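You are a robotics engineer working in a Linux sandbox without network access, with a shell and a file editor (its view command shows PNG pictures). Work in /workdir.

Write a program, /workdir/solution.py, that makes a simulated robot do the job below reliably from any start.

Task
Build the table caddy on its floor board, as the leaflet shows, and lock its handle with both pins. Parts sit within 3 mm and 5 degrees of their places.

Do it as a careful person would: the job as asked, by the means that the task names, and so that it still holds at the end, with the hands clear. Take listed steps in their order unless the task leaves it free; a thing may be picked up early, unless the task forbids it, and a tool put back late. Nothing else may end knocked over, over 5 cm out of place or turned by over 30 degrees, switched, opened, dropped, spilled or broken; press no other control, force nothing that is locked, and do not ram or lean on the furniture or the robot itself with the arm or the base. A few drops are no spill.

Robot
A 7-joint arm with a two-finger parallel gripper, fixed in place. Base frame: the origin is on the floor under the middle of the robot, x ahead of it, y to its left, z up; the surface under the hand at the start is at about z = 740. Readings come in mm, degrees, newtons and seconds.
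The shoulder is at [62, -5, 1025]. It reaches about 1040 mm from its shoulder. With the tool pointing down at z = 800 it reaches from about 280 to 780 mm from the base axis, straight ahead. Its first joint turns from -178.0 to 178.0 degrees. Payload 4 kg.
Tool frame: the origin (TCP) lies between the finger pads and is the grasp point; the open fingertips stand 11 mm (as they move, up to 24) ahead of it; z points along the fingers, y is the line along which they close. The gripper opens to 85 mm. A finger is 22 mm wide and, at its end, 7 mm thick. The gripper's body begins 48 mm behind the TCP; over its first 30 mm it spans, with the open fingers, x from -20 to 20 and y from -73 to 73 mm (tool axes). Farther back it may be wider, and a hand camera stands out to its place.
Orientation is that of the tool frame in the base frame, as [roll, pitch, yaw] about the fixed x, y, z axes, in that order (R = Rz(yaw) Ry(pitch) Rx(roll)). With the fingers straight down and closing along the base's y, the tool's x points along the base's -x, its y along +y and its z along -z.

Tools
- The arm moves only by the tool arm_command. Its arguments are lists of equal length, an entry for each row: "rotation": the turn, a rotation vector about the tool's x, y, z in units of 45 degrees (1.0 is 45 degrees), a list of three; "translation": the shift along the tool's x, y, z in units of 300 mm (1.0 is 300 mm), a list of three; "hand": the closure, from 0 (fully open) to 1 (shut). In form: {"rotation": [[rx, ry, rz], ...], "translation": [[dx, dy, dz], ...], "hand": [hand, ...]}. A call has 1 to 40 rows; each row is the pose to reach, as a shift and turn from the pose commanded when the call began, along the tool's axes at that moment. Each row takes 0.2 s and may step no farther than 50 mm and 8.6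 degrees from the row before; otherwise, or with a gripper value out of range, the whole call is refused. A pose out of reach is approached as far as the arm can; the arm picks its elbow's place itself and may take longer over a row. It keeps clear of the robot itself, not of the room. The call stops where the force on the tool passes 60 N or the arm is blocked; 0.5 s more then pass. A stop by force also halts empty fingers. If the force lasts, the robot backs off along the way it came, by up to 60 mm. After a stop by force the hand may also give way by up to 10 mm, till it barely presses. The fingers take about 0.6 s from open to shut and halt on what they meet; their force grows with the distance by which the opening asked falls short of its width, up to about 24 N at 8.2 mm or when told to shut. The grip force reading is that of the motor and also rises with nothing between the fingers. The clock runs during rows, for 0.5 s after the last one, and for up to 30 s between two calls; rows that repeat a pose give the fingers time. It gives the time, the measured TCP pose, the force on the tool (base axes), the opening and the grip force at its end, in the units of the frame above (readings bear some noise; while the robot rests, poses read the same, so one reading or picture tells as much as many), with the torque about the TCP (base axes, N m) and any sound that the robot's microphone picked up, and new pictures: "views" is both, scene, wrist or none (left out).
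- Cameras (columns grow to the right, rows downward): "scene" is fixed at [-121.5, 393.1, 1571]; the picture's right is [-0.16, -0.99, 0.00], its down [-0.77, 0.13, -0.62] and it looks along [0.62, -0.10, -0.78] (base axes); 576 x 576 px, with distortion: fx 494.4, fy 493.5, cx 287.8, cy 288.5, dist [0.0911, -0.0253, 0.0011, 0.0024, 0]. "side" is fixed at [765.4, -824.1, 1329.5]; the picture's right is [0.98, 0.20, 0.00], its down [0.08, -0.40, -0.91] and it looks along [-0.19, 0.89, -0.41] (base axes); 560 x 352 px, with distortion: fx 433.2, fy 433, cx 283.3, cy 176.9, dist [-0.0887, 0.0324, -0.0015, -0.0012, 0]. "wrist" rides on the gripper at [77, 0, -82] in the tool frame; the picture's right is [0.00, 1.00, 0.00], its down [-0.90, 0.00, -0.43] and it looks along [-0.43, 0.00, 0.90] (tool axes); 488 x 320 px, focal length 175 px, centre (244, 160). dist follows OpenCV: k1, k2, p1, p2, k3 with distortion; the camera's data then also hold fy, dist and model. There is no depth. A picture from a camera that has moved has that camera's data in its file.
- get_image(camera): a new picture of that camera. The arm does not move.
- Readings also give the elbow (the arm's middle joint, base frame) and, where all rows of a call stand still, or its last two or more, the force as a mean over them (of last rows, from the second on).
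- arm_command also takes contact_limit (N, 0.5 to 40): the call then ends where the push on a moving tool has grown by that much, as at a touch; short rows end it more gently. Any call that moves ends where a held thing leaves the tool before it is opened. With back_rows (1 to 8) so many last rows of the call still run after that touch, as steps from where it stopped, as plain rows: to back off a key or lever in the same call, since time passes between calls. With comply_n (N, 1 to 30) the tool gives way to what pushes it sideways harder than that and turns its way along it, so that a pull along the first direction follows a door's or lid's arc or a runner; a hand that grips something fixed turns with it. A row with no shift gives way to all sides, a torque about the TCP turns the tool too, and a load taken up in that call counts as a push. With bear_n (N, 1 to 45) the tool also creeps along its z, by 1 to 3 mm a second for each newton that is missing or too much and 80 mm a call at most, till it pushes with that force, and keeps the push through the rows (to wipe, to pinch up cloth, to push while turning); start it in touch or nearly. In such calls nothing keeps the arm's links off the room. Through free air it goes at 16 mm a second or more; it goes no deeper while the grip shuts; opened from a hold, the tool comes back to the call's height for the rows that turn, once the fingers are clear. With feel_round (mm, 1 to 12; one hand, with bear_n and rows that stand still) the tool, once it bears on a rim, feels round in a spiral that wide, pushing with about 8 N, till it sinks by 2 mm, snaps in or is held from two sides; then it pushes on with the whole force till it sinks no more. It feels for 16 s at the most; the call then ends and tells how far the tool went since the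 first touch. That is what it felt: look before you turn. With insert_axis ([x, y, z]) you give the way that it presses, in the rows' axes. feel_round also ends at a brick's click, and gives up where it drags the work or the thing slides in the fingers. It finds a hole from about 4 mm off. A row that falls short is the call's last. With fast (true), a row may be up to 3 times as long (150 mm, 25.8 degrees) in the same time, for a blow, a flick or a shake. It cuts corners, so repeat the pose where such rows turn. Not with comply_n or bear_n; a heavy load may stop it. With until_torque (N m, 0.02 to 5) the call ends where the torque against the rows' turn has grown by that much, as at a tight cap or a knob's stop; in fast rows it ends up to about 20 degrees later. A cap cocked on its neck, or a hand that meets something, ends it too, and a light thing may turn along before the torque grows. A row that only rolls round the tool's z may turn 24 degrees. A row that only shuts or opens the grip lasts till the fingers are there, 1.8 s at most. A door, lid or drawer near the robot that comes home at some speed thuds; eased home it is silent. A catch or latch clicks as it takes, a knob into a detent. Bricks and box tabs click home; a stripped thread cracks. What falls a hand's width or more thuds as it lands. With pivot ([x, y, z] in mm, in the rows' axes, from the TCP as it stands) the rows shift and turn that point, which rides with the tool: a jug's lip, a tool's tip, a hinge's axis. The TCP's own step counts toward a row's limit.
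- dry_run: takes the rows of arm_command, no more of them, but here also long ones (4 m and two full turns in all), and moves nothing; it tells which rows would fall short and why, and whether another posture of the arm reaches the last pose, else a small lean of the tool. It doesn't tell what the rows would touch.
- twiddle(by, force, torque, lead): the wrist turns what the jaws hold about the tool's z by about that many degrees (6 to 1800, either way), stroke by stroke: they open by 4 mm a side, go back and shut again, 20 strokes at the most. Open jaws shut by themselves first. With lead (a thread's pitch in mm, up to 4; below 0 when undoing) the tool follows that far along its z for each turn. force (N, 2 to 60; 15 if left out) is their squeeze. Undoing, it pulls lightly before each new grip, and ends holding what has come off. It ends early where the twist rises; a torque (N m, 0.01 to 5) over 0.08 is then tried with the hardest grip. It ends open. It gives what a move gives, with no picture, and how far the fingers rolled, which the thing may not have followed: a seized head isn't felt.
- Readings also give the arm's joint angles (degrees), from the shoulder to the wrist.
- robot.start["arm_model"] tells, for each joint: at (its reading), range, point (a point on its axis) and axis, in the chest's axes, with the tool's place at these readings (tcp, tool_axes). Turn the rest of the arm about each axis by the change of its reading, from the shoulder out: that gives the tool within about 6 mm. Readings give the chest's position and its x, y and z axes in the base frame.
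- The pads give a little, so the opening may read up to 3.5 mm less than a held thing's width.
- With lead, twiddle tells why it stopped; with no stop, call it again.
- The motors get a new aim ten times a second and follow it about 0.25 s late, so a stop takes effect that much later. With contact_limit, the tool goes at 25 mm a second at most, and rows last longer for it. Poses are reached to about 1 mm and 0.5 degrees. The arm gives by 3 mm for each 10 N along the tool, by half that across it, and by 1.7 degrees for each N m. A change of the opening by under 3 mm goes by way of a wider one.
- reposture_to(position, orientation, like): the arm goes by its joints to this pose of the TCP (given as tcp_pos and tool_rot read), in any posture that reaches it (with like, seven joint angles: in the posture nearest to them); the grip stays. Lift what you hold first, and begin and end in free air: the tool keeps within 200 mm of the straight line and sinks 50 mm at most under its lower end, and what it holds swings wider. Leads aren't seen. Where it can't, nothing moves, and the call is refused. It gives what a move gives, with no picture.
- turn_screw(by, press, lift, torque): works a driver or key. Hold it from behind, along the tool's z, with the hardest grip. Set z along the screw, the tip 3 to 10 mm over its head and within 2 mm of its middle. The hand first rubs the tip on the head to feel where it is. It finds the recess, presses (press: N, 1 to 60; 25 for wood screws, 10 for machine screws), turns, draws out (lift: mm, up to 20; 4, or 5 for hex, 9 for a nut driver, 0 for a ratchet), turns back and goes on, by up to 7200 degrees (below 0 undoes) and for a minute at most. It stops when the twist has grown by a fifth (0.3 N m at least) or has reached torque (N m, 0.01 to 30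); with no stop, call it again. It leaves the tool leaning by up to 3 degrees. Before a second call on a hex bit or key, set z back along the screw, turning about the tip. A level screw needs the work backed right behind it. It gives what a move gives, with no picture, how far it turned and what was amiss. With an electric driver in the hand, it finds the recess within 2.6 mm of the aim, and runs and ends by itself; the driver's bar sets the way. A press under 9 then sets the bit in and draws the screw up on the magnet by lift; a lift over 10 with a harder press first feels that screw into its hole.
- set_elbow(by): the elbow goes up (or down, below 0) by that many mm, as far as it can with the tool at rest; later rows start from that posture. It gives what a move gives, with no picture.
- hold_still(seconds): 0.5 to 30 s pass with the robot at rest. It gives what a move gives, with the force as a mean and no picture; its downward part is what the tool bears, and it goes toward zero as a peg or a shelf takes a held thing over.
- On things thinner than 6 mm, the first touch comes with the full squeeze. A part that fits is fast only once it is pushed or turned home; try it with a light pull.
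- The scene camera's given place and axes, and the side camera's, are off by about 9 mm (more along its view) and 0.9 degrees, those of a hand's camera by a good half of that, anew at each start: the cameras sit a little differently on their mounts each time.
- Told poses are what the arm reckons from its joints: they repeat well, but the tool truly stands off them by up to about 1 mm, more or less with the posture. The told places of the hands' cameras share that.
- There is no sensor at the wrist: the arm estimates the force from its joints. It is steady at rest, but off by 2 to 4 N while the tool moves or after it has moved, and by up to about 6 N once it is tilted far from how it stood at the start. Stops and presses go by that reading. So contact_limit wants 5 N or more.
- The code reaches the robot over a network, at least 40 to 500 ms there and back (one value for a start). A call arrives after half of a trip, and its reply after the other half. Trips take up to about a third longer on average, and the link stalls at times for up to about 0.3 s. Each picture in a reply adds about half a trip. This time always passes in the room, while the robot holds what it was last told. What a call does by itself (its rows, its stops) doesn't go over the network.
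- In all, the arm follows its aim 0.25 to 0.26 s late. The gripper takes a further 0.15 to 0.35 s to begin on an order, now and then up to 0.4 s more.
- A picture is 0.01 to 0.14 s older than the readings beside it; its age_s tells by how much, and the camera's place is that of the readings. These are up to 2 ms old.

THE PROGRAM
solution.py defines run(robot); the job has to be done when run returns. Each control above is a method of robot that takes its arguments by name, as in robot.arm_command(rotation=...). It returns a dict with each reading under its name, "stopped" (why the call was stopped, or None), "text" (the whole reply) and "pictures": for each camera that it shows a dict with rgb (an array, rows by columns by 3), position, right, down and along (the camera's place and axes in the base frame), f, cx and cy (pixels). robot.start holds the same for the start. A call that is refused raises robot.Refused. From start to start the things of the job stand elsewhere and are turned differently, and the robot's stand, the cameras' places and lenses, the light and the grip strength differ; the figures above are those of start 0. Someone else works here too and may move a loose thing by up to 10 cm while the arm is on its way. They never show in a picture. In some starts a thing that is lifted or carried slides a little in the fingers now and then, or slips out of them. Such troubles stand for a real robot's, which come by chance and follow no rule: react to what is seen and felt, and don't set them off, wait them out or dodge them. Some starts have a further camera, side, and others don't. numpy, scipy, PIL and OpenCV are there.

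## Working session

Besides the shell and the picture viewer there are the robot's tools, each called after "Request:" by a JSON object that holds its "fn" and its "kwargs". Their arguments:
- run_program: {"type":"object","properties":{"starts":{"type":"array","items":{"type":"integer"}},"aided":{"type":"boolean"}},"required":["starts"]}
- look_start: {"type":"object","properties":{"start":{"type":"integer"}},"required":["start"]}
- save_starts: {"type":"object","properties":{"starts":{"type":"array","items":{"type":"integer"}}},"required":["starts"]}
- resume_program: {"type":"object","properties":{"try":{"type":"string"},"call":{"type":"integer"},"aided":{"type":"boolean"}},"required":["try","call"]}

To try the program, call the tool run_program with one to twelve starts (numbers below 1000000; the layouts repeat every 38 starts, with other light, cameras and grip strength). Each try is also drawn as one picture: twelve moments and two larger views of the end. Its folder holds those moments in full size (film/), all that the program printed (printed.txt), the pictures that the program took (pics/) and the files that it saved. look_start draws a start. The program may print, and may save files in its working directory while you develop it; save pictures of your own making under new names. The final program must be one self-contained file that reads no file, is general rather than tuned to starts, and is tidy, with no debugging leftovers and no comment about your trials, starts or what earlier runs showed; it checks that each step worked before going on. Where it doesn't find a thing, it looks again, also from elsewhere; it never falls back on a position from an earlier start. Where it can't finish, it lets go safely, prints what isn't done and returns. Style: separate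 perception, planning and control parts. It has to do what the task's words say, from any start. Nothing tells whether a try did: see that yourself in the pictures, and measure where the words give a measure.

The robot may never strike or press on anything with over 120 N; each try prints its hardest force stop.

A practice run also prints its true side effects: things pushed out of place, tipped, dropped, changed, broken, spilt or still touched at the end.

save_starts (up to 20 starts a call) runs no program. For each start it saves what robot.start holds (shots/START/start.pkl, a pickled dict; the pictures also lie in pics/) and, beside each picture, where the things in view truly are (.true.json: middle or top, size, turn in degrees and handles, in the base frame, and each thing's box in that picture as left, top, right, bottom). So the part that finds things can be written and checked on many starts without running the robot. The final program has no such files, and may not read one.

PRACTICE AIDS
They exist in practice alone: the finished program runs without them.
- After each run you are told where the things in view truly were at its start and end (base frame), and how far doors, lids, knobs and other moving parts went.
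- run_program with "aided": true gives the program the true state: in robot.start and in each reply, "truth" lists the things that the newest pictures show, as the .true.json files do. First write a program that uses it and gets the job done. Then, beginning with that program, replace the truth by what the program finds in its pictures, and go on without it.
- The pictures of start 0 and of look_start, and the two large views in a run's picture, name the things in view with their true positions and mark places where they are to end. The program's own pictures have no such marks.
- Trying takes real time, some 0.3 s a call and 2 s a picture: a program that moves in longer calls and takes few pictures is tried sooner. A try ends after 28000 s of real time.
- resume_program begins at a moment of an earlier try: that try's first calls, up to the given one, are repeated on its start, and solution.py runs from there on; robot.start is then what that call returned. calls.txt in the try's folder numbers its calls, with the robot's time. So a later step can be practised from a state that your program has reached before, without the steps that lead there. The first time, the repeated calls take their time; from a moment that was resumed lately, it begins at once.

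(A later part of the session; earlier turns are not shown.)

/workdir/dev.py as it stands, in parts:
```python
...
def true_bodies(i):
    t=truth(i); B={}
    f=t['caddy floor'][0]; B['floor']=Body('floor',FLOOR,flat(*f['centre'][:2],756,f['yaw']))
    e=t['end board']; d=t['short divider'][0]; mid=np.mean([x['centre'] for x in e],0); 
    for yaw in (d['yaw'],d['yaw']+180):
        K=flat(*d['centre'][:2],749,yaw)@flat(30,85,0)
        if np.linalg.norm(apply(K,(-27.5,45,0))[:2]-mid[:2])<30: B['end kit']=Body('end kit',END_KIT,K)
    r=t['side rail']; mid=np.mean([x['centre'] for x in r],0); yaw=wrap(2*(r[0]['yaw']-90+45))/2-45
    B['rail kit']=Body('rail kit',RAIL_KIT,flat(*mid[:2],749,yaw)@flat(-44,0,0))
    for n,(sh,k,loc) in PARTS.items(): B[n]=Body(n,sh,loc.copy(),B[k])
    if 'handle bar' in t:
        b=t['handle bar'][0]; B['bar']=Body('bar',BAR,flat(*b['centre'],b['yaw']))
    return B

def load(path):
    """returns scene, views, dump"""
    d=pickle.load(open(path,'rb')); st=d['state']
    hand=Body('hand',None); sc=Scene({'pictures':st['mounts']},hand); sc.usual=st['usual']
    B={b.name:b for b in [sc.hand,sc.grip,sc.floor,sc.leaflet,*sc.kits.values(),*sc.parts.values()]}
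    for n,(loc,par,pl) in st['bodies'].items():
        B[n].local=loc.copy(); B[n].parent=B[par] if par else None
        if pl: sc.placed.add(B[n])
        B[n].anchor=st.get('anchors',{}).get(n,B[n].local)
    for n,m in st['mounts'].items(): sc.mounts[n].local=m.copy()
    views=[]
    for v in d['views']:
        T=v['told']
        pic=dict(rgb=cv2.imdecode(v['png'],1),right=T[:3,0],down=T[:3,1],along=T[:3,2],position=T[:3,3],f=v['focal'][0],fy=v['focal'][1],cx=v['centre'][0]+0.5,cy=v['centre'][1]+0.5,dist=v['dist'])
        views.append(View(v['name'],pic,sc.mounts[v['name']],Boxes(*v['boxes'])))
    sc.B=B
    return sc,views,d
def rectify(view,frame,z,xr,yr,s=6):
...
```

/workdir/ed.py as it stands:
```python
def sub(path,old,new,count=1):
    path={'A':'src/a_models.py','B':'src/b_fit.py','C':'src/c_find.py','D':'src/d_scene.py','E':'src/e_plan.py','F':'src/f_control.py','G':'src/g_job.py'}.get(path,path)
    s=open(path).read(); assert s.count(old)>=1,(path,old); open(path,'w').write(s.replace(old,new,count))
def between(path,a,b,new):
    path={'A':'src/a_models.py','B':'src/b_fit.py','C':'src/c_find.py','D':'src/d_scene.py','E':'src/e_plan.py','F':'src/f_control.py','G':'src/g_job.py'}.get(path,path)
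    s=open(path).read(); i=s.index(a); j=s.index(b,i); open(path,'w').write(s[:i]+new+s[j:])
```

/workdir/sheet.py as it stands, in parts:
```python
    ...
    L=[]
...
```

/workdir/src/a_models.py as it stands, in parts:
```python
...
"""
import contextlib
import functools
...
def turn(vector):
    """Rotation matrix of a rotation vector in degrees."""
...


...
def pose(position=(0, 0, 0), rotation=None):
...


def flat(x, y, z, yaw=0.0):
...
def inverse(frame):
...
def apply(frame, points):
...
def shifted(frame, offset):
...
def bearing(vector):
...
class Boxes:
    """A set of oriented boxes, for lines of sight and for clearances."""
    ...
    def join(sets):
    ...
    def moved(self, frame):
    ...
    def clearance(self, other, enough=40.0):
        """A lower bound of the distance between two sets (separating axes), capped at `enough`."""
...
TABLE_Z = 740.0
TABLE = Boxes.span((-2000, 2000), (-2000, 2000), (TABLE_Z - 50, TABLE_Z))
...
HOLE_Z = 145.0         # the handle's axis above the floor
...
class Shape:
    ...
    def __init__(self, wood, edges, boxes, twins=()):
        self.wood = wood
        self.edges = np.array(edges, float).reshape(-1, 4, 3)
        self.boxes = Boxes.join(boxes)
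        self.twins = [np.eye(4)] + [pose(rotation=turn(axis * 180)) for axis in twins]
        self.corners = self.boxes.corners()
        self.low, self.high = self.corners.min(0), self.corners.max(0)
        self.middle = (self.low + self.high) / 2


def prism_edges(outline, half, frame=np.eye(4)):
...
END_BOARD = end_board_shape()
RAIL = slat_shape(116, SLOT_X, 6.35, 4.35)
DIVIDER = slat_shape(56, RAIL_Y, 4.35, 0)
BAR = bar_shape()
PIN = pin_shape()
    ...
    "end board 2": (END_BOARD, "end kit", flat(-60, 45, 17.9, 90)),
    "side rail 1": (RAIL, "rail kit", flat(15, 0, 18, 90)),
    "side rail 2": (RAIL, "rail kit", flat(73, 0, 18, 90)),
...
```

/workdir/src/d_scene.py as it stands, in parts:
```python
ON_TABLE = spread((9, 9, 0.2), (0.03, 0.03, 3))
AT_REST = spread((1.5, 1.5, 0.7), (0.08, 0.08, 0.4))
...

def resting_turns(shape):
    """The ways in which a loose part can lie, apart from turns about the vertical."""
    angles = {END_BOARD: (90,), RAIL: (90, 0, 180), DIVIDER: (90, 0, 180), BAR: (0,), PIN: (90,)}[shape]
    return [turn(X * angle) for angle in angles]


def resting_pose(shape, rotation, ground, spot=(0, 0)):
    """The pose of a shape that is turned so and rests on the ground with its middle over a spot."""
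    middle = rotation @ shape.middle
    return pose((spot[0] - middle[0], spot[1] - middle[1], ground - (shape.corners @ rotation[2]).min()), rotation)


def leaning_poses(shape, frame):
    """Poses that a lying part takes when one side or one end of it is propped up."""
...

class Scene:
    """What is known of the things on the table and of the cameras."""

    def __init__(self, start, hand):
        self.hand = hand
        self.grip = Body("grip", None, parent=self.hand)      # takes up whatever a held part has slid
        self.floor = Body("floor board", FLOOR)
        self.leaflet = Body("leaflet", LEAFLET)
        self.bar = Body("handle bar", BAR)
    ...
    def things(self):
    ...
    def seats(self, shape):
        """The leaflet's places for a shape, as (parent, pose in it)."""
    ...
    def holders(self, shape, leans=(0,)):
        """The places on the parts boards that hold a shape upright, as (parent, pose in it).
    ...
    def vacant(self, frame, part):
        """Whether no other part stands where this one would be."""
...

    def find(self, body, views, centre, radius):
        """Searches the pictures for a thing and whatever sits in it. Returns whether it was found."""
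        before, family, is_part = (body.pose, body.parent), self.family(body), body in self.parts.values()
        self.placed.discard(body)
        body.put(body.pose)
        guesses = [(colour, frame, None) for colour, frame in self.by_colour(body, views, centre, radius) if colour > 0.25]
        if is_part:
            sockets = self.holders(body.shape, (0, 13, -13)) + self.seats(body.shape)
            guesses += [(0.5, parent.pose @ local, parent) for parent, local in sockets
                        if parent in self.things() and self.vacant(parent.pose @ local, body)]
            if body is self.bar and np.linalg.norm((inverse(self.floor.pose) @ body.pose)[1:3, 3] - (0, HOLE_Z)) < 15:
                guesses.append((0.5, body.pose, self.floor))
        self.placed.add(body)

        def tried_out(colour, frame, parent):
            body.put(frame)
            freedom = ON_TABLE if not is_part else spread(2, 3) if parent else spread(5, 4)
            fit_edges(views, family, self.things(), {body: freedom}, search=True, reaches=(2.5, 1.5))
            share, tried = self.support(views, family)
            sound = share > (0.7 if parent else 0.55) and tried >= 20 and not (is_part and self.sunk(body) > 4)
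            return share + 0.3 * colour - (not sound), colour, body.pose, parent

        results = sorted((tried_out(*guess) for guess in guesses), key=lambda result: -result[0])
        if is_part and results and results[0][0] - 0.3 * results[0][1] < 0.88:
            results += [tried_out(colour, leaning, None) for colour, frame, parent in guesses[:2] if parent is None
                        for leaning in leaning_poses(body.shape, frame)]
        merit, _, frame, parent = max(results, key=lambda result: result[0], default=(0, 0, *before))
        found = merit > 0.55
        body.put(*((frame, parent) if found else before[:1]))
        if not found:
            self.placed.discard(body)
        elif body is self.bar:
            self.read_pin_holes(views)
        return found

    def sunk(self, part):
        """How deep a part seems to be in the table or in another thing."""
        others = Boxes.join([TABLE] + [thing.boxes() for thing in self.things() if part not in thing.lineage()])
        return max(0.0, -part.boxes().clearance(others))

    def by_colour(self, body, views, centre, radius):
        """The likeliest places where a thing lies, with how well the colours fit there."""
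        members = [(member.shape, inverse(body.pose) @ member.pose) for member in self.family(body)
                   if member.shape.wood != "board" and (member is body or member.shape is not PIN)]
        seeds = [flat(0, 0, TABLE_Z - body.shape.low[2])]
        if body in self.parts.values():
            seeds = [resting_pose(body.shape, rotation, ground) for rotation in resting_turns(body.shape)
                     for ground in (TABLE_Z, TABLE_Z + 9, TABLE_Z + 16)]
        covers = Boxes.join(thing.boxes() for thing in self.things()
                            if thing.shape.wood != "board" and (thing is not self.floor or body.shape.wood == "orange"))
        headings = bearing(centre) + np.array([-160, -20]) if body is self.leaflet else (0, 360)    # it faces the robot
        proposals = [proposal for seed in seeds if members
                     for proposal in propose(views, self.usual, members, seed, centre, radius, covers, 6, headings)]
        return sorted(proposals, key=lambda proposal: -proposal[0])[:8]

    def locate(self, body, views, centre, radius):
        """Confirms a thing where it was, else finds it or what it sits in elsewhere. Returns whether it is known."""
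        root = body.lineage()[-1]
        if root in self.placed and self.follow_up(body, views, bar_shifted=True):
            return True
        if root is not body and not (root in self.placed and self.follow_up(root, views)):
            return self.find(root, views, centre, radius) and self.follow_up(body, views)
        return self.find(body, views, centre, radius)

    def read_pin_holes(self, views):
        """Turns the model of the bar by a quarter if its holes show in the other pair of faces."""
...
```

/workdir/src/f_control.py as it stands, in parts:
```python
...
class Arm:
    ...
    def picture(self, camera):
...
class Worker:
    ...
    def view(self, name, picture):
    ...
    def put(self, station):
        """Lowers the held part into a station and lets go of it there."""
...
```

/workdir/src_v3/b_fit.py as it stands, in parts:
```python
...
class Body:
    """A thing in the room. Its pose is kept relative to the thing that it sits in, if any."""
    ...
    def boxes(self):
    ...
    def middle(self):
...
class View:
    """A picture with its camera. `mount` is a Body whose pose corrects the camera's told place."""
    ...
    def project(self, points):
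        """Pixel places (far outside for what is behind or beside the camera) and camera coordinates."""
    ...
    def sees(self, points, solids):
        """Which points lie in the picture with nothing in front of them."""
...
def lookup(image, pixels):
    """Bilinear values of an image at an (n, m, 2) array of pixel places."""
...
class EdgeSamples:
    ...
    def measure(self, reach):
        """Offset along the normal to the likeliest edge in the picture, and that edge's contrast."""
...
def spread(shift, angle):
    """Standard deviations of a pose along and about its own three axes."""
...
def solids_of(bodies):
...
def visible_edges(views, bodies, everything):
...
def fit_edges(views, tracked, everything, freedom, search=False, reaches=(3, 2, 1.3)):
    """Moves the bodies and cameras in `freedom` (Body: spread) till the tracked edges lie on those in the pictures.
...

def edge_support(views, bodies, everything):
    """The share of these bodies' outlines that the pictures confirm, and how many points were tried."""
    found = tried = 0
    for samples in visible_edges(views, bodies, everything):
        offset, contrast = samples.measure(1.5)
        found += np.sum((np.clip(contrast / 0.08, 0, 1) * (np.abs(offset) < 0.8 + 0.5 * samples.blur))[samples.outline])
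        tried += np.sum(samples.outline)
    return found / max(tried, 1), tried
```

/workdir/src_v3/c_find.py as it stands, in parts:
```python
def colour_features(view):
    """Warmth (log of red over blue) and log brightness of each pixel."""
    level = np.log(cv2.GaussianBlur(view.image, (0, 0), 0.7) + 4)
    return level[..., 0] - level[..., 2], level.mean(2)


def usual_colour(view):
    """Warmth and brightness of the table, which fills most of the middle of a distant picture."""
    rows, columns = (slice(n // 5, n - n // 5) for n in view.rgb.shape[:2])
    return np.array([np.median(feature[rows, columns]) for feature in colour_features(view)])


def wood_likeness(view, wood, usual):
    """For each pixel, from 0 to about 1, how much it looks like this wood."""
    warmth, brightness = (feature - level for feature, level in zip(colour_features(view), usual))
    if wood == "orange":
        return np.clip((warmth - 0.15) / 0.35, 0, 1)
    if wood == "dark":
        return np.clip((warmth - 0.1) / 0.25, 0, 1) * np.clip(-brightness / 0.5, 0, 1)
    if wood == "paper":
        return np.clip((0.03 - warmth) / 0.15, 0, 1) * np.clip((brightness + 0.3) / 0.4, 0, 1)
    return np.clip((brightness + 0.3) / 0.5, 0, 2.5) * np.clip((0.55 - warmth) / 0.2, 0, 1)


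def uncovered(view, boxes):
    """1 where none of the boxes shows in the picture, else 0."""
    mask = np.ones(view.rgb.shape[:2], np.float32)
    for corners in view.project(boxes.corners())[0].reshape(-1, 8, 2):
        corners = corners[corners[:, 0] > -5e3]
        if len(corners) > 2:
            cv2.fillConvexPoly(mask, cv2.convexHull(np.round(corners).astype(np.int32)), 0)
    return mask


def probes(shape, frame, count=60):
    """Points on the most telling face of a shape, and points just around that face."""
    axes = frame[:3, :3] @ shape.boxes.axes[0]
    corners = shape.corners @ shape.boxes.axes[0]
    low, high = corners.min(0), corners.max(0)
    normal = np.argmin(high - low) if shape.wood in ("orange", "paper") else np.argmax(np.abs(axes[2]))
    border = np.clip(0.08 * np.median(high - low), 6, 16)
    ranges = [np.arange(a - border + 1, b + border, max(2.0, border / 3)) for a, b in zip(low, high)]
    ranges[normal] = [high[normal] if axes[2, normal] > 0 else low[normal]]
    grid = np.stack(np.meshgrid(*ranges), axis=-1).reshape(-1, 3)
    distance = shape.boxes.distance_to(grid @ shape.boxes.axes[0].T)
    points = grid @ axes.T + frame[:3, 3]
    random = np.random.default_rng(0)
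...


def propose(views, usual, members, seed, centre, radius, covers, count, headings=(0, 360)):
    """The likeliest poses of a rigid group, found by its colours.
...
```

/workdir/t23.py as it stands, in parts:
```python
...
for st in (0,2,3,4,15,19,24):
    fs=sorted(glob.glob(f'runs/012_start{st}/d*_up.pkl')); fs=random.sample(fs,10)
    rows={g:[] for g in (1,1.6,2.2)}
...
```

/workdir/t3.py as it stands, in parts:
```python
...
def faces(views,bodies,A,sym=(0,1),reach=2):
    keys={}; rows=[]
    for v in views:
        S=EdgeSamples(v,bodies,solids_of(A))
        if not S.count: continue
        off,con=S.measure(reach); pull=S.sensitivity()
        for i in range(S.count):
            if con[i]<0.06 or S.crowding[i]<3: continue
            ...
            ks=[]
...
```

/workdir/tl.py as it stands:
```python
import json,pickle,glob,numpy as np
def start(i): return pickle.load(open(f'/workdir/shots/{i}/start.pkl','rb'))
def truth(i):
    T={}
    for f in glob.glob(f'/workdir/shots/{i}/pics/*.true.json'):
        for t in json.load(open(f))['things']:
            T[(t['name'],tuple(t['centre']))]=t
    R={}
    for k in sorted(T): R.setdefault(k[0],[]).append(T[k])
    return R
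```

View /workdir/v/a.jpg

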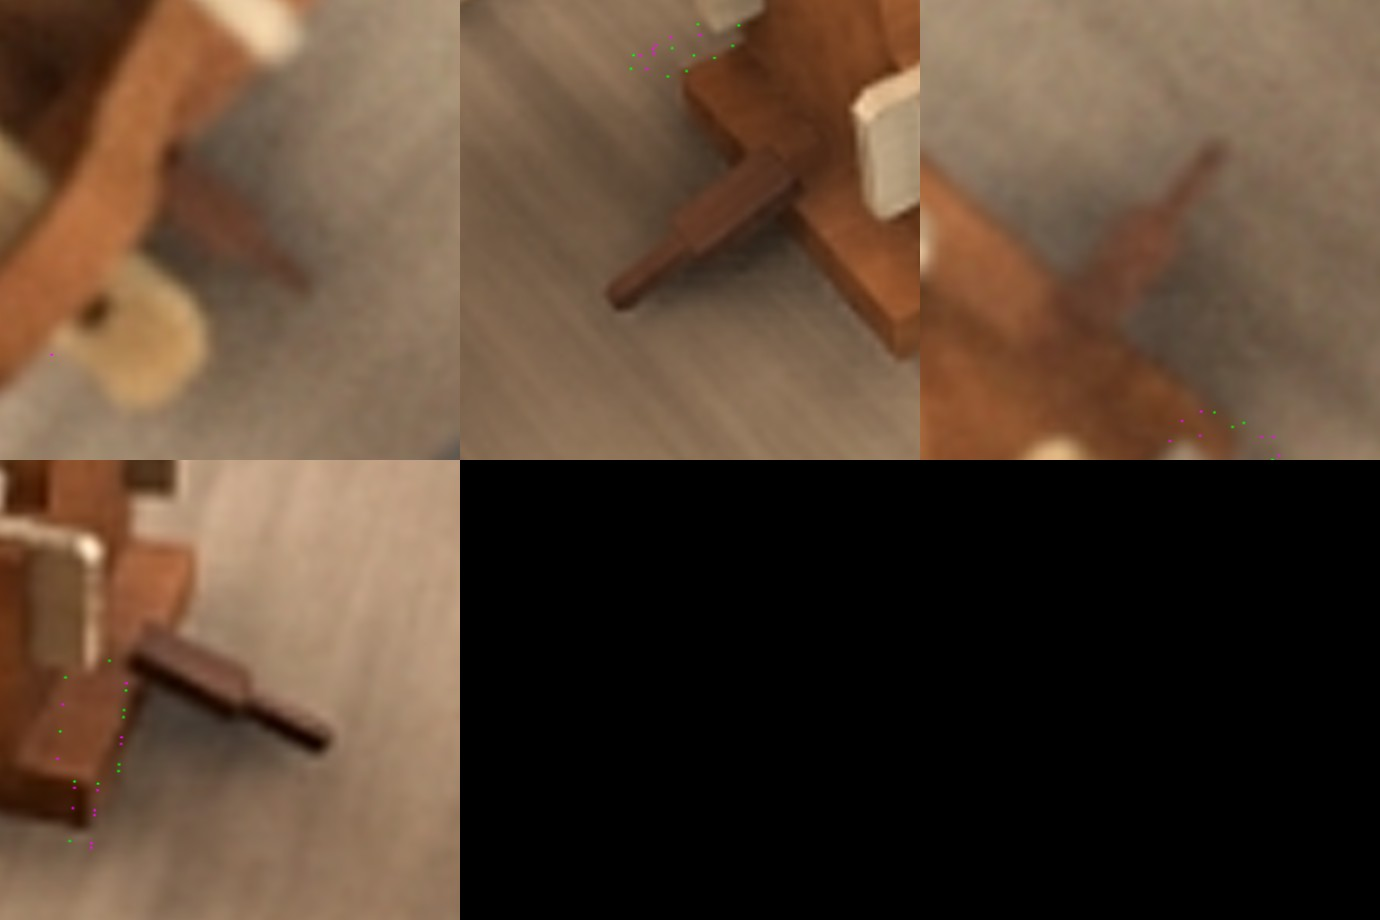

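```bash
cd /workdir && cat > t29.py <<'E'
from dev import *
import random
random.seed(0)
def chroma(v):
    L=np.log(cv2.GaussianBlur(v.image,(0,0),0.8)+4); return np.dstack([L[...,0]-L[...,1],L[...,1]-L[...,2],L.mean(2)])
def surf(body,n=400,inset=2):
    b=body.boxes(); rng=np.random.default_rng(0); P=[]
    for c,h,A in zip(b.centre,b.half,b.axes):
        for k in range(3):
            for s in (-1,1):
                m=int(np.prod(np.delete(h,k))/20)+3
                q=rng.uniform(-1,1,(min(m,60),3))*np.maximum(h-inset,0); q[:,k]=s*(h[k]+0.1); P.append(c+q@A.T)
    return np.concatenate(P)
tiles=[]
for st in (0,1,2,3,4,15,19,24):
    fs=sorted(glob.glob(f'runs/012_start{st}/d*_up.pkl')); fs=random.sample(fs,14)
    acc={}
    for f in fs:
        sc,views,d=load(f); sol=solids_of(sc.things())
        for v in views[:2]:
            C=chroma(v)
            tab=np.array([(x,y,740.3) for x in range(-200,200,25) for y in range(-200,200,25)])+np.r_[sc.floor.pose[:2,3],0]
            for key,P in (('table',tab),('kit',surf(sc.kits['rail kit'])),('floor',surf(sc.floor)),('pale',surf(sc.B['side rail 1'])),('pin',np.vstack([surf(sc.B[n],inset=3.2) for n in ('pin 1','pin 2')]))):
                ok=v.sees(P,sol)
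                if ok.any(): acc.setdefault((v.name,key),[]).append(lookup(C,v.project(P[ok])[0][None])[0])
    col={'table':(150,150,150),'kit':(0,160,0),'floor':(0,140,255),'pale':(0,255,255),'pin':(255,0,255)}
    row=[]
    for cam in ('wrist','scene'):
        im=np.zeros((200,200,3),np.uint8)
        for key in col:
            A=np.concatenate(acc.get((cam,key),[np.zeros((1,3))])); A=A[np.random.permutation(len(A))[:300]]
            for a,b,_ in A: cv2.circle(im,(int(20+a*220),int(180-b*220)),0,col[key],-1)
        cv2.putText(im,f'{st} {cam}',(3,12),0,0.4,(255,255,255)); cv2.rectangle(im,(0,0),(199,199),(80,80,80)); row.append(im)
    tiles.append(np.vstack(row))
cv2.imwrite('v/a.png',np.hstack(tiles))
E
python t29.py
```

```text
(no output)
```

View /workdir/v/a.png

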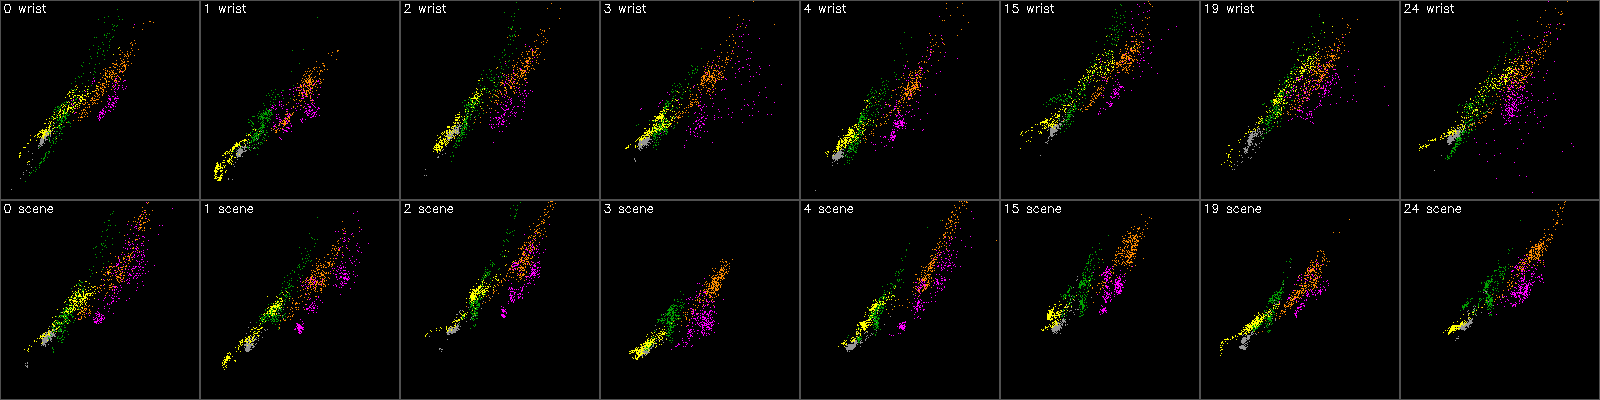

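```bash
cd /workdir && cat > t30.py <<'E'
from dev import *
def red(v,k=0.72):
    L=np.log(cv2.GaussianBlur(v.image,(0,0),1.0)+6); r=L[...,0]-L[...,1]-k*(L[...,1]-L[...,2])
    h,w=r.shape; return r-np.median(r[h//5:-h//5,w//5:-w//5])
rows=[]
for f,c in (('012_start24/d997_find',(320,366,751)),('012_start1/d165_find',None),('012_start2/d228_find',None)):
    sc,views,d=load(f'runs/{f}.pkl'); ims=[]
    c=np.array(c,float) if c else (sc.B['pin 1'].middle()+sc.floor.middle())/2
    for v in views[-4:]:
        u=np.clip(v.project(c)[0],90,v.size-90).astype(int); sl=(slice(u[1]-90,u[1]+90),slice(u[0]-90,u[0]+90))
        r=np.clip(red(v)/0.2,0,1)[sl]; ims.append(np.hstack([v.rgb[sl],np.dstack([r*255]*3).astype(np.uint8)]))
    rows.append(np.hstack(ims))
cv2.imwrite('v/a.jpg',cv2.resize(np.vstack(rows),None,fx=1.2,fy=1.2)[...,::-1],[1,92])
E
python t30.py
```

```text
(no output)
```

View /workdir/v/a.jpg

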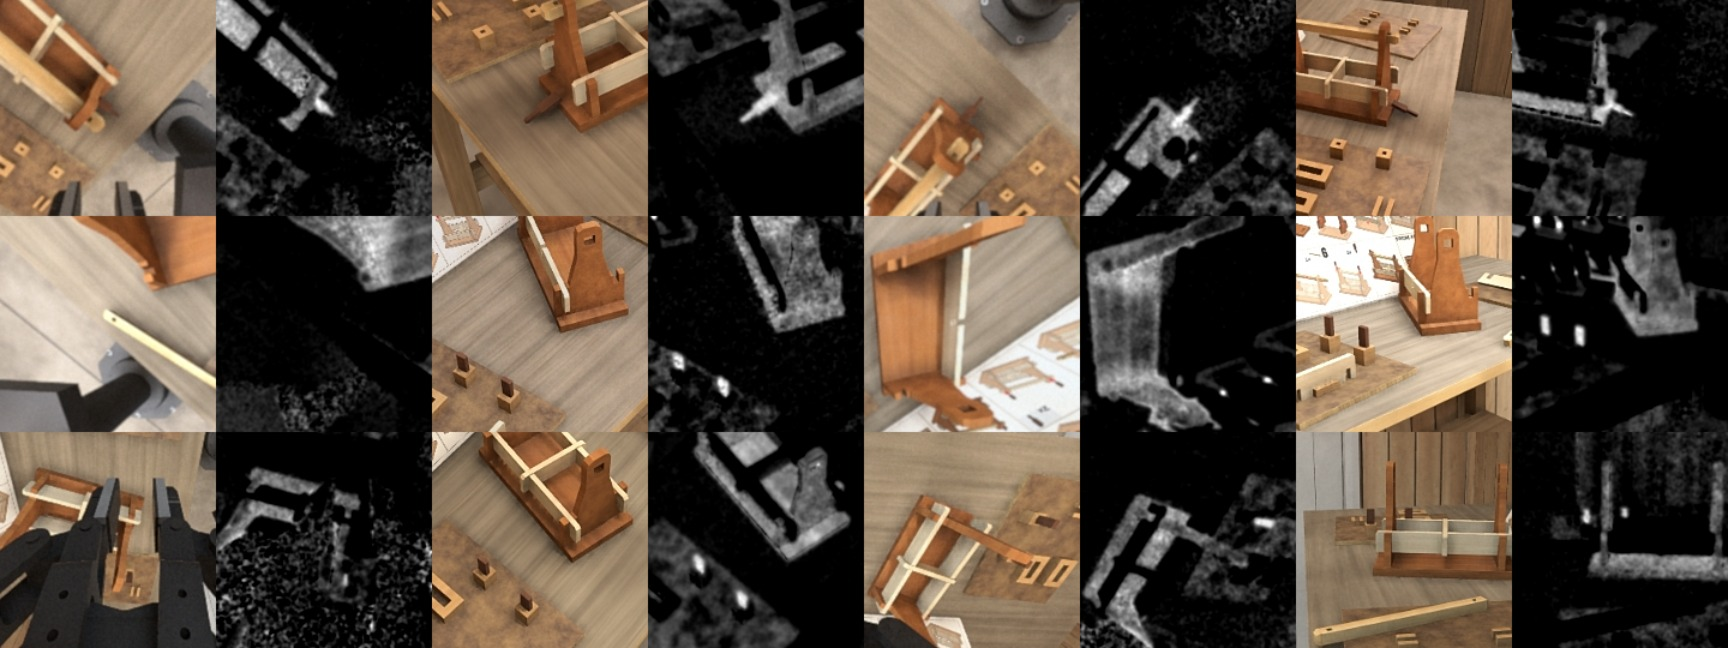

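```bash
cd /workdir && cat sim.py; cat > t31.py <<'E'
from dev import *
ims=[]
for i in (0,1,2,3,4,5,8,15,16,19,24,33):
    s=start(i); v=View('scene',s['pictures']['scene'],Body('m',None),Boxes.join([])); t=truth(i)
    f=t['caddy floor'][0]['centre']; az=bearing(f)
    im=rectify(v,flat(0,0,0,az-90),740,(-700,700),(100,1100),0.28)
    cv2.putText(im,str(i),(5,20),0,0.6,(255,0,0),2)
    for r in (300,400,500,600): cv2.circle(im,(196,308),int(r*0.28),(0,255,255),1)
    ims.append(im)
cv2.imwrite('v/a.jpg',np.vstack([np.hstack(ims[i:i+4]) for i in range(0,12,4)])[...,::-1],[1,90])
E
python t31.py
```

```text
"""Kinematic dry run of the job logic."""
from dev import *
import sys
class R:
    class Refused(Exception): pass
    def __init__(s,i): s.start=start(i)
LEAF=pickle.load(open('v/leaf.pkl','rb'))
def setup(i):
    job=Job(R(i)); sc=job.scene; B=true_bodies(i); t=truth(i)
    sc.floor.put(B['floor'].pose); 
    for k in KITS: sc.kits[k].put(B[k].pose)
    if 'bar' in B: sc.bar.put(B['bar'].pose)
    else: return None
    L=LEAF[i]; mid=apply(L,LEAFLET.middle)[:2] if i!=21 else (560,534)
    sc.leaflet.put(flat(*mid,741,-45)@pose((0,-72,0)))
    sc.placed|={sc.floor,sc.leaflet,sc.bar,*sc.kits.values()}
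    arm=job.arm; job.log=[]; job.minroom=99
    def follow(path,**k):
        path=np.array(list(path)); rooms,rolls=job.reach.judge(np.concatenate([arm.pose[None],path])); rolls=np.unwrap(rolls,period=360)
        arm.joints=list(arm.joints); arm.joints[6]+=rolls[-1]-rolls[0]; arm.pose=arm.hand.local=path[-1]; job.minroom=min(job.minroom,rooms.min()); return True
    arm.follow=follow
    def set_opening(w): arm.width=w if w else job.want
    arm.set_opening=set_opening
    arm.pose=arm.hand.local=job.lookout(sc.floor.middle(),1000,60); arm.joints=[0]*6+[job.reach.judge(arm.pose[None])[1][0]]
    job.look=lambda *a:[]; job.check_on=lambda *a,**k:None; job.measure_hold=lambda *a:False; job.raise_elbow=lambda:None; job.inspect=lambda:None
    sc.follow_up=lambda *a,**k:True; sc.follow_hold=lambda *a,**k:(True,0); job.seek=lambda *a:None
    def push_in(st,off): follow([job.carrying(st.pose)]); return 0
    job.push_in=push_in
    take=job.take
    def tk(part,g): job.want=g.width; take(part,g)
    job.take=tk
    lg=job.let_go
    def let_go(st):
        g=job.grasp; job.log.append(f"{job.held.name[:1]}{'' if st.parent in (sc.floor,sc.bar) else '>'+(st.parent.name[0] if st.parent else 'T')}:w{g.width:.0f}t{np.degrees(np.arccos(min(1,-(st.pose@g.tool)[2,2]))):.0f}"+(str(np.round(apply(g.tool,Z*fingertip(g.width))[1:]).astype(int).tolist()).replace(' ','') if job.held.shape is PIN else '')); lg(st)
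    job.let_go=let_go
    def tinit(s,*a): Exception.__init__(s,*a); job.log.append('!!'+str(a[0])[:25])
    Trouble.__init__=tinit
    return job
def go(job):
    try: job.build(); return 'ok'
    except GiveUp as e: return 'FAIL'
if __name__=='__main__':
    for i in eval(sys.argv[1]):
        t=time.time(); job=setup(i)
        if job is None: print(i,'no truth'); continue
        r=go(job); print(i,r,f'room {job.minroom:.0f} {time.time()-t:.0f}s',' '.join(x for x in job.log if not x.endswith('t0') or '>' in x),flush=True)
```

View /workdir/v/a.jpg

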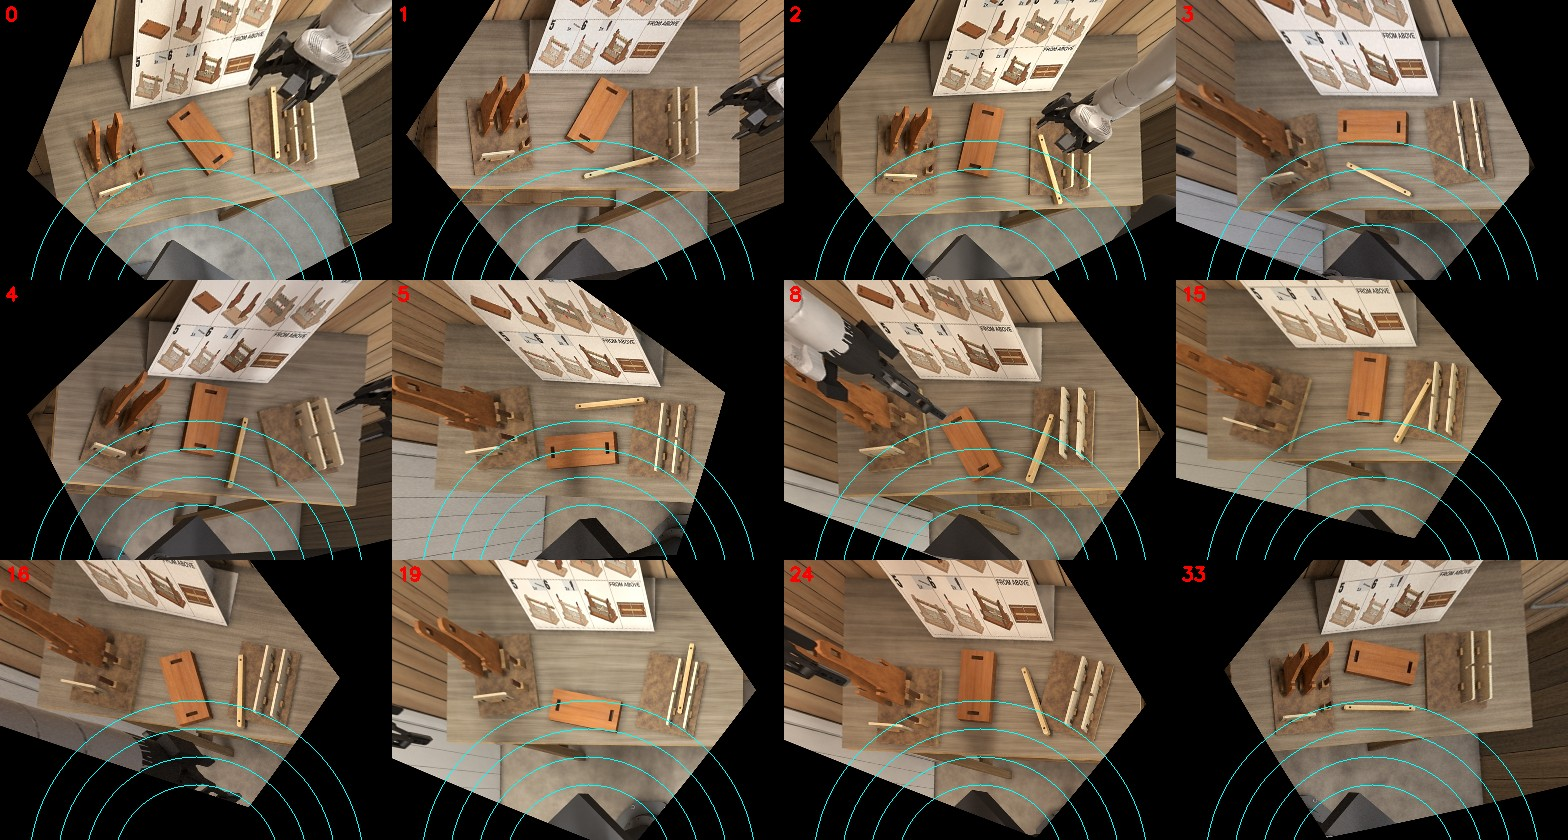

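```bash
cd /workdir && python - <<'E'
from ed import *
# ---- colour
between('C','def colour_features','def uncovered','''def colour_features(view):
    """Warmth (red over blue), brightness and redness (red over what the warmth accounts for) of each pixel, in logs."""
    red, green, blue = np.log(cv2.GaussianBlur(view.image, (0, 0), 0.7) + 4).transpose(2, 0, 1)
    return red - blue, (red + green + blue) / 3, cv2.GaussianBlur(red - 1.92 * green + 0.92 * blue, (0, 0), 0.8)


def usual_colour(view):
    """The colour features of the table, which fills most of the middle of a distant picture."""
    rows, columns = (slice(n // 5, n - n // 5) for n in view.rgb.shape[:2])
    return tuple(np.median(feature[rows, columns]) for feature in colour_features(view))


@functools.lru_cache(32)
def wood_likeness(view, wood, usual):
    """For each pixel, from 0 to about 1, how much it looks like this wood."""
    warmth, brightness, redness = (feature - level for feature, level in zip(colour_features(view), usual))
    if wood == "orange":
        return np.clip((warmth - 0.15) / 0.35, 0, 1)
    if wood == "dark":
        return np.clip((redness - 0.02) / 0.09, 0, 1.5) * np.clip((0.2 - brightness) / 0.4, 0, 1)
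    if wood == "paper":
        return np.clip((0.03 - warmth) / 0.15, 0, 1) * np.clip((brightness + 0.3) / 0.4, 0, 1)
    return np.clip((brightness + 0.3) / 0.5, 0, 2.5) * np.clip((0.55 - warmth) / 0.2, 0, 1)


''')
sub('C','''    normal = np.argmin(high - low) if shape.wood in ("orange", "paper") else np.argmax(np.abs(axes[2]))''',
'''    normal = np.argmax((1 if shape.wood in ("orange", "paper") else np.abs(axes[2])) / (high - low))''')
# ---- explained edges
between('B','def edge_support','    return found / max','''def edge_mask(view, bodies):
    """1 where an edge of these bodies runs through the picture, else 0."""
    mask = np.zeros(view.rgb.shape[:2], np.float32)
    for samples in visible_edges([view], bodies, bodies) if bodies else []:
        strokes = samples.pixels[:, None] + np.array([[-1.5], [1.5]]) * samples.tangent[:, None]
        cv2.polylines(mask, np.round(strokes).astype(np.int32), False, 1)
    return cv2.GaussianBlur(mask, (3, 3), 0)


def edge_support(views, bodies, everything, masks=None):
    """The share of these bodies' outlines that the pictures confirm, and how many points were tried.

    `masks` gives, for each view, the edges that other things account for; these prove nothing.
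    """
    found = tried = 0
    for samples in visible_edges(views, bodies, everything):
        offset, contrast = samples.measure(1.5)
        telling = samples.outline & (lookup(masks[samples.view], samples.pixels[None])[0] < 0.3 if masks else True)
        found += np.sum((np.clip(contrast / 0.08, 0, 1) * (np.abs(offset) < 0.8 + 0.5 * samples.blur))[telling])
        tried += np.sum(telling)
''')
sub('A','''        self.middle = (self.low + self.high) / 2
''','''        self.middle = (self.low + self.high) / 2
        self.long_axis = np.eye(3)[np.argmax(self.high - self.low)]
''')
# ---- find
between('D','def resting_turns','def resting_pose','''def resting_turns(shape):
    """The ways in which a loose part can lie, apart from turns about the vertical."""
    slat = (X * 90, X * 0, X * 180)
    return [turn(way) for way in {END_BOARD: slat[:1], RAIL: slat, DIVIDER: slat, BAR: slat[1:2], PIN: (X * 90, Y * 90)}[shape]]


''')
sub('D','''class Scene:''','''def lying_poses(shape):
    """Poses of a part that lies on the table or on one of the boards."""
    return [resting_pose(shape, rotation, TABLE_Z + ground) for rotation in resting_turns(shape) for ground in (0, 9, 16)]


def propped_poses(shape):
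    """Poses of a part that lies on top of the side rails, or with one end up."""
    poses = []
    for rotation in resting_turns(shape)[:1]:
        hinge = np.cross(Z, rotation @ shape.long_axis)
        angles = (12, 24, 36, 50) if shape in (RAIL, DIVIDER, BAR) else (22, -22, 45, -45)
        poses += [resting_pose(shape, turn(hinge * angle) @ rotation, TABLE_Z + 4) for angle in angles]
        poses += [resting_pose(shape, rotation, TABLE_Z + ground) for ground in (35, 58, 76)]
    return poses


class Scene:''')
between('D','    def find(self','    def sunk','''    def find(self, body, views, centre, radius):
        """Searches the pictures for a thing and whatever sits in it. Returns whether it was found."""
        before, family, is_part = body.pose, self.family(body), body in self.parts.values()
        body.put(before)
        self.placed.discard(body)
        masks = {view: edge_mask(view, self.things()) for view in views}

        def tried_out(colour, frame, parent=None):
            body.put(frame)
            everything = self.things() + family
            freedom = ON_TABLE if not is_part else spread(2, 3) if parent else spread(5, 4)
            fit_edges(views, family, everything, {body: freedom}, search=True, reaches=(2.5, 1.5))
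            share, tried = edge_support(views, family, everything, masks)
            sound = share > (0.7 if parent else 0.55) and tried >= 20 and not (is_part and self.sunk(body) > 4)
            return Sighting(share + 0.3 * colour - (not sound), share * sound, colour, body.pose, parent)

        def best_of(sightings):
            return sorted(sightings, key=lambda sighting: -sighting.merit)[:3]

        seeds = lying_poses(body.shape) if is_part else [flat(0, 0, TABLE_Z - body.shape.low[2])]
        coloured = self.by_colour(body, views, seeds, centre, radius)
        guesses = coloured + [(0.5, *place) for place in self.landings(body, before) if is_part]
        best = best_of(tried_out(*guess) for guess in guesses)
        if is_part and not (best and best[0].share > 0.9):
            guesses = self.by_colour(body, views, propped_poses(body.shape), centre, radius)
            guesses += [(colour, leaning) for colour, frame in coloured[:2] for leaning in leaning_poses(body.shape, frame)]
            best = best_of(best + [tried_out(*guess) for guess in guesses])
            for sighting in best_of(sighting for sighting in best if sighting.parent is None and sighting.share < 0.9):
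                best += [tried_out(sighting.colour, frame) for frame in rolled_poses(body.shape, sighting.frame)]
        best = [sighting for sighting in best_of(best) if sighting.merit > 0.55]
        body.put(*((best[0].frame, best[0].parent) if best else (before,)))
        if best:
            self.placed.add(body)
            if body is self.bar:
                self.read_pin_holes(views)
        return bool(best)

    def landings(self, part, before):
        """Where a lost part may sit, as (pose, parent): in a holder, in a seat, or straight under where it was."""
        sockets = self.holders(part.shape, (0, 13, -13)) + self.seats(part.shape)
        places = [(parent.pose @ local, parent) for parent, local in sockets
                  if parent in self.things() and self.vacant(parent.pose @ local, part)]
        if part is self.bar and np.linalg.norm((inverse(self.floor.pose) @ before)[1:3, 3] - (0, HOLE_Z)) < 15:
            return places + [(before, self.floor)]
        others = Boxes.join([TABLE] + [thing.boxes() for thing in self.things()])
        falls = (shifted(before, -drop * Z) for drop in range(0, 500, 3))
        return places + [(next((frame for frame in falls if part.shape.boxes.moved(frame).clearance(others) < 1), before), None)]

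''')
between('D','    def by_colour','    def locate','''    def by_colour(self, body, views, seeds, centre, radius):
        """The likeliest places where a thing lies in one of the seed poses, as (how well the colours fit, pose)."""
        members = [(member.shape, inverse(body.pose) @ member.pose) for member in self.family(body)
                   if member.shape.wood != "board" and (member is body or member.shape is not PIN)]
        covers = Boxes.join(thing.boxes() for thing in self.things()
                            if thing.shape.wood != "board" and (thing is not self.floor or body.shape.wood == "orange"))
        headings = bearing(centre) + np.array([-160, -20]) if body is self.leaflet else (0, 360)    # it faces the robot
        proposals = [proposal for seed in seeds if members
                     for proposal in propose(views, self.usual, members, seed, centre, radius, covers, 6, headings)]
        chosen = []
        for colour, frame in sorted(proposals, key=lambda proposal: -proposal[0]):
            alike = [np.linalg.norm(apply(frame, body.shape.middle) - apply(other, body.shape.middle)) < 25
                     for _, other in chosen]
            if colour > 0.25 and sum(alike) < 5:
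                chosen.append((colour, frame))
        return chosen[:10]

''')
sub('D','''def lying_poses''','''def rolled_poses(shape, frame):
    """A pose turned about the shape's long axis, through its middle."""
    return [frame @ pose(shape.middle, turn(shape.long_axis * angle)) @ pose(-shape.middle)
            for angle in (0, 20, -20, 45, -45, 90, -90, 180)]


def lying_poses''')
sub('D','''ON_TABLE = ''','''Sighting = collections.namedtuple("Sighting", "merit share colour frame parent")

ON_TABLE = ''')
sub('A','import contextlib','import collections\nimport contextlib')
sub('dev.py',"sc.usual=st['usual']","sc.usual={k:tuple(v) for k,v in st['usual'].items()}")
sub('dev.py',"    sc.B=B\n","    sc.B=B\n    for v in views:\n        if len(sc.usual[v.name])==2: sc.usual[v.name]+=(usual_colour(v)[2],)\n")
E
python t28.py runs/012_start24/d997_find.pkl "(320,366,751)"; cp v/a.jpg v/b.jpg; for f in runs/012_start24/d1[0-9][0-9][0-9]_find.pkl runs/012_start24/d1[89]?_find.pkl runs/012_start1/d1??_find.pkl runs/012_start2/d2[24]?_find.pkl; do echo $f; python t28.py $f | head -1; done
```

```text
True [319.17 363.01 749.45  37.04  78.33 115.12] 2.8542258739471436
[{'name': 'locking pin', 'centre': [507.0, 532.0, 913.0], 'size': [8.0, 16.0, 56.0], 'yaw': -138.0, 'tilt': 0, 'foot_top_z': [885.0, 941.0]}, {'name': 'locking pin', 'centre': [320.0, 366.0, 751.0], 'size': [8.0, 16.0, 56.0], 'yaw': 42.0, 'tilt': 70, 'foot_top_z': [738.0, 765.0]}]
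runs/012_start24/d1003_find.pkl
True [318.84 362.04 752.14  81.78  70.1  142.81] 3.781709909439087
runs/012_start24/d1008_find.pkl
True [318.99 361.93 752.26  77.26  71.21 142.17] 6.8800482749938965
runs/012_start24/d1013_find.pkl
True [319.   363.89 749.25 -62.68  27.68 -46.09] 6.2388014793396
runs/012_start24/d1018_find.pkl
True [318.52 363.07 749.82 -66.03  30.78 -39.34] 7.60894775390625
runs/012_start24/d1023_find.pkl
True [318.96 363.83 749.37  31.56  72.58 109.98] 6.882081031799316
runs/012_start24/d184_find.pkl
True [ 621.5   231.92  766.63   -0.24    0.49 -142.88] 3.7090823650360107
runs/012_start24/d196_find.pkl
True [621.36 231.86 766.51   0.38   0.11  37.1 ] 3.619187116622925
runs/012_start1/d165_find.pkl
True [ 620.53  308.05  760.77   51.9  -120.28  -81.61] 3.4017176628112793
runs/012_start1/d177_find.pkl
True [ 620.98  307.95  760.39   52.55 -122.21  -79.66] 3.1943278312683105
runs/012_start2/d228_find.pkl
True [ 516.73  154.99  756.51   -0.4     0.66 -120.3 ] 1.5983941555023193
runs/012_start2/d241_find.pkl
True [ 516.35  155.15  757.31    0.06   -0.15 -120.31] 1.8053009510040283
```

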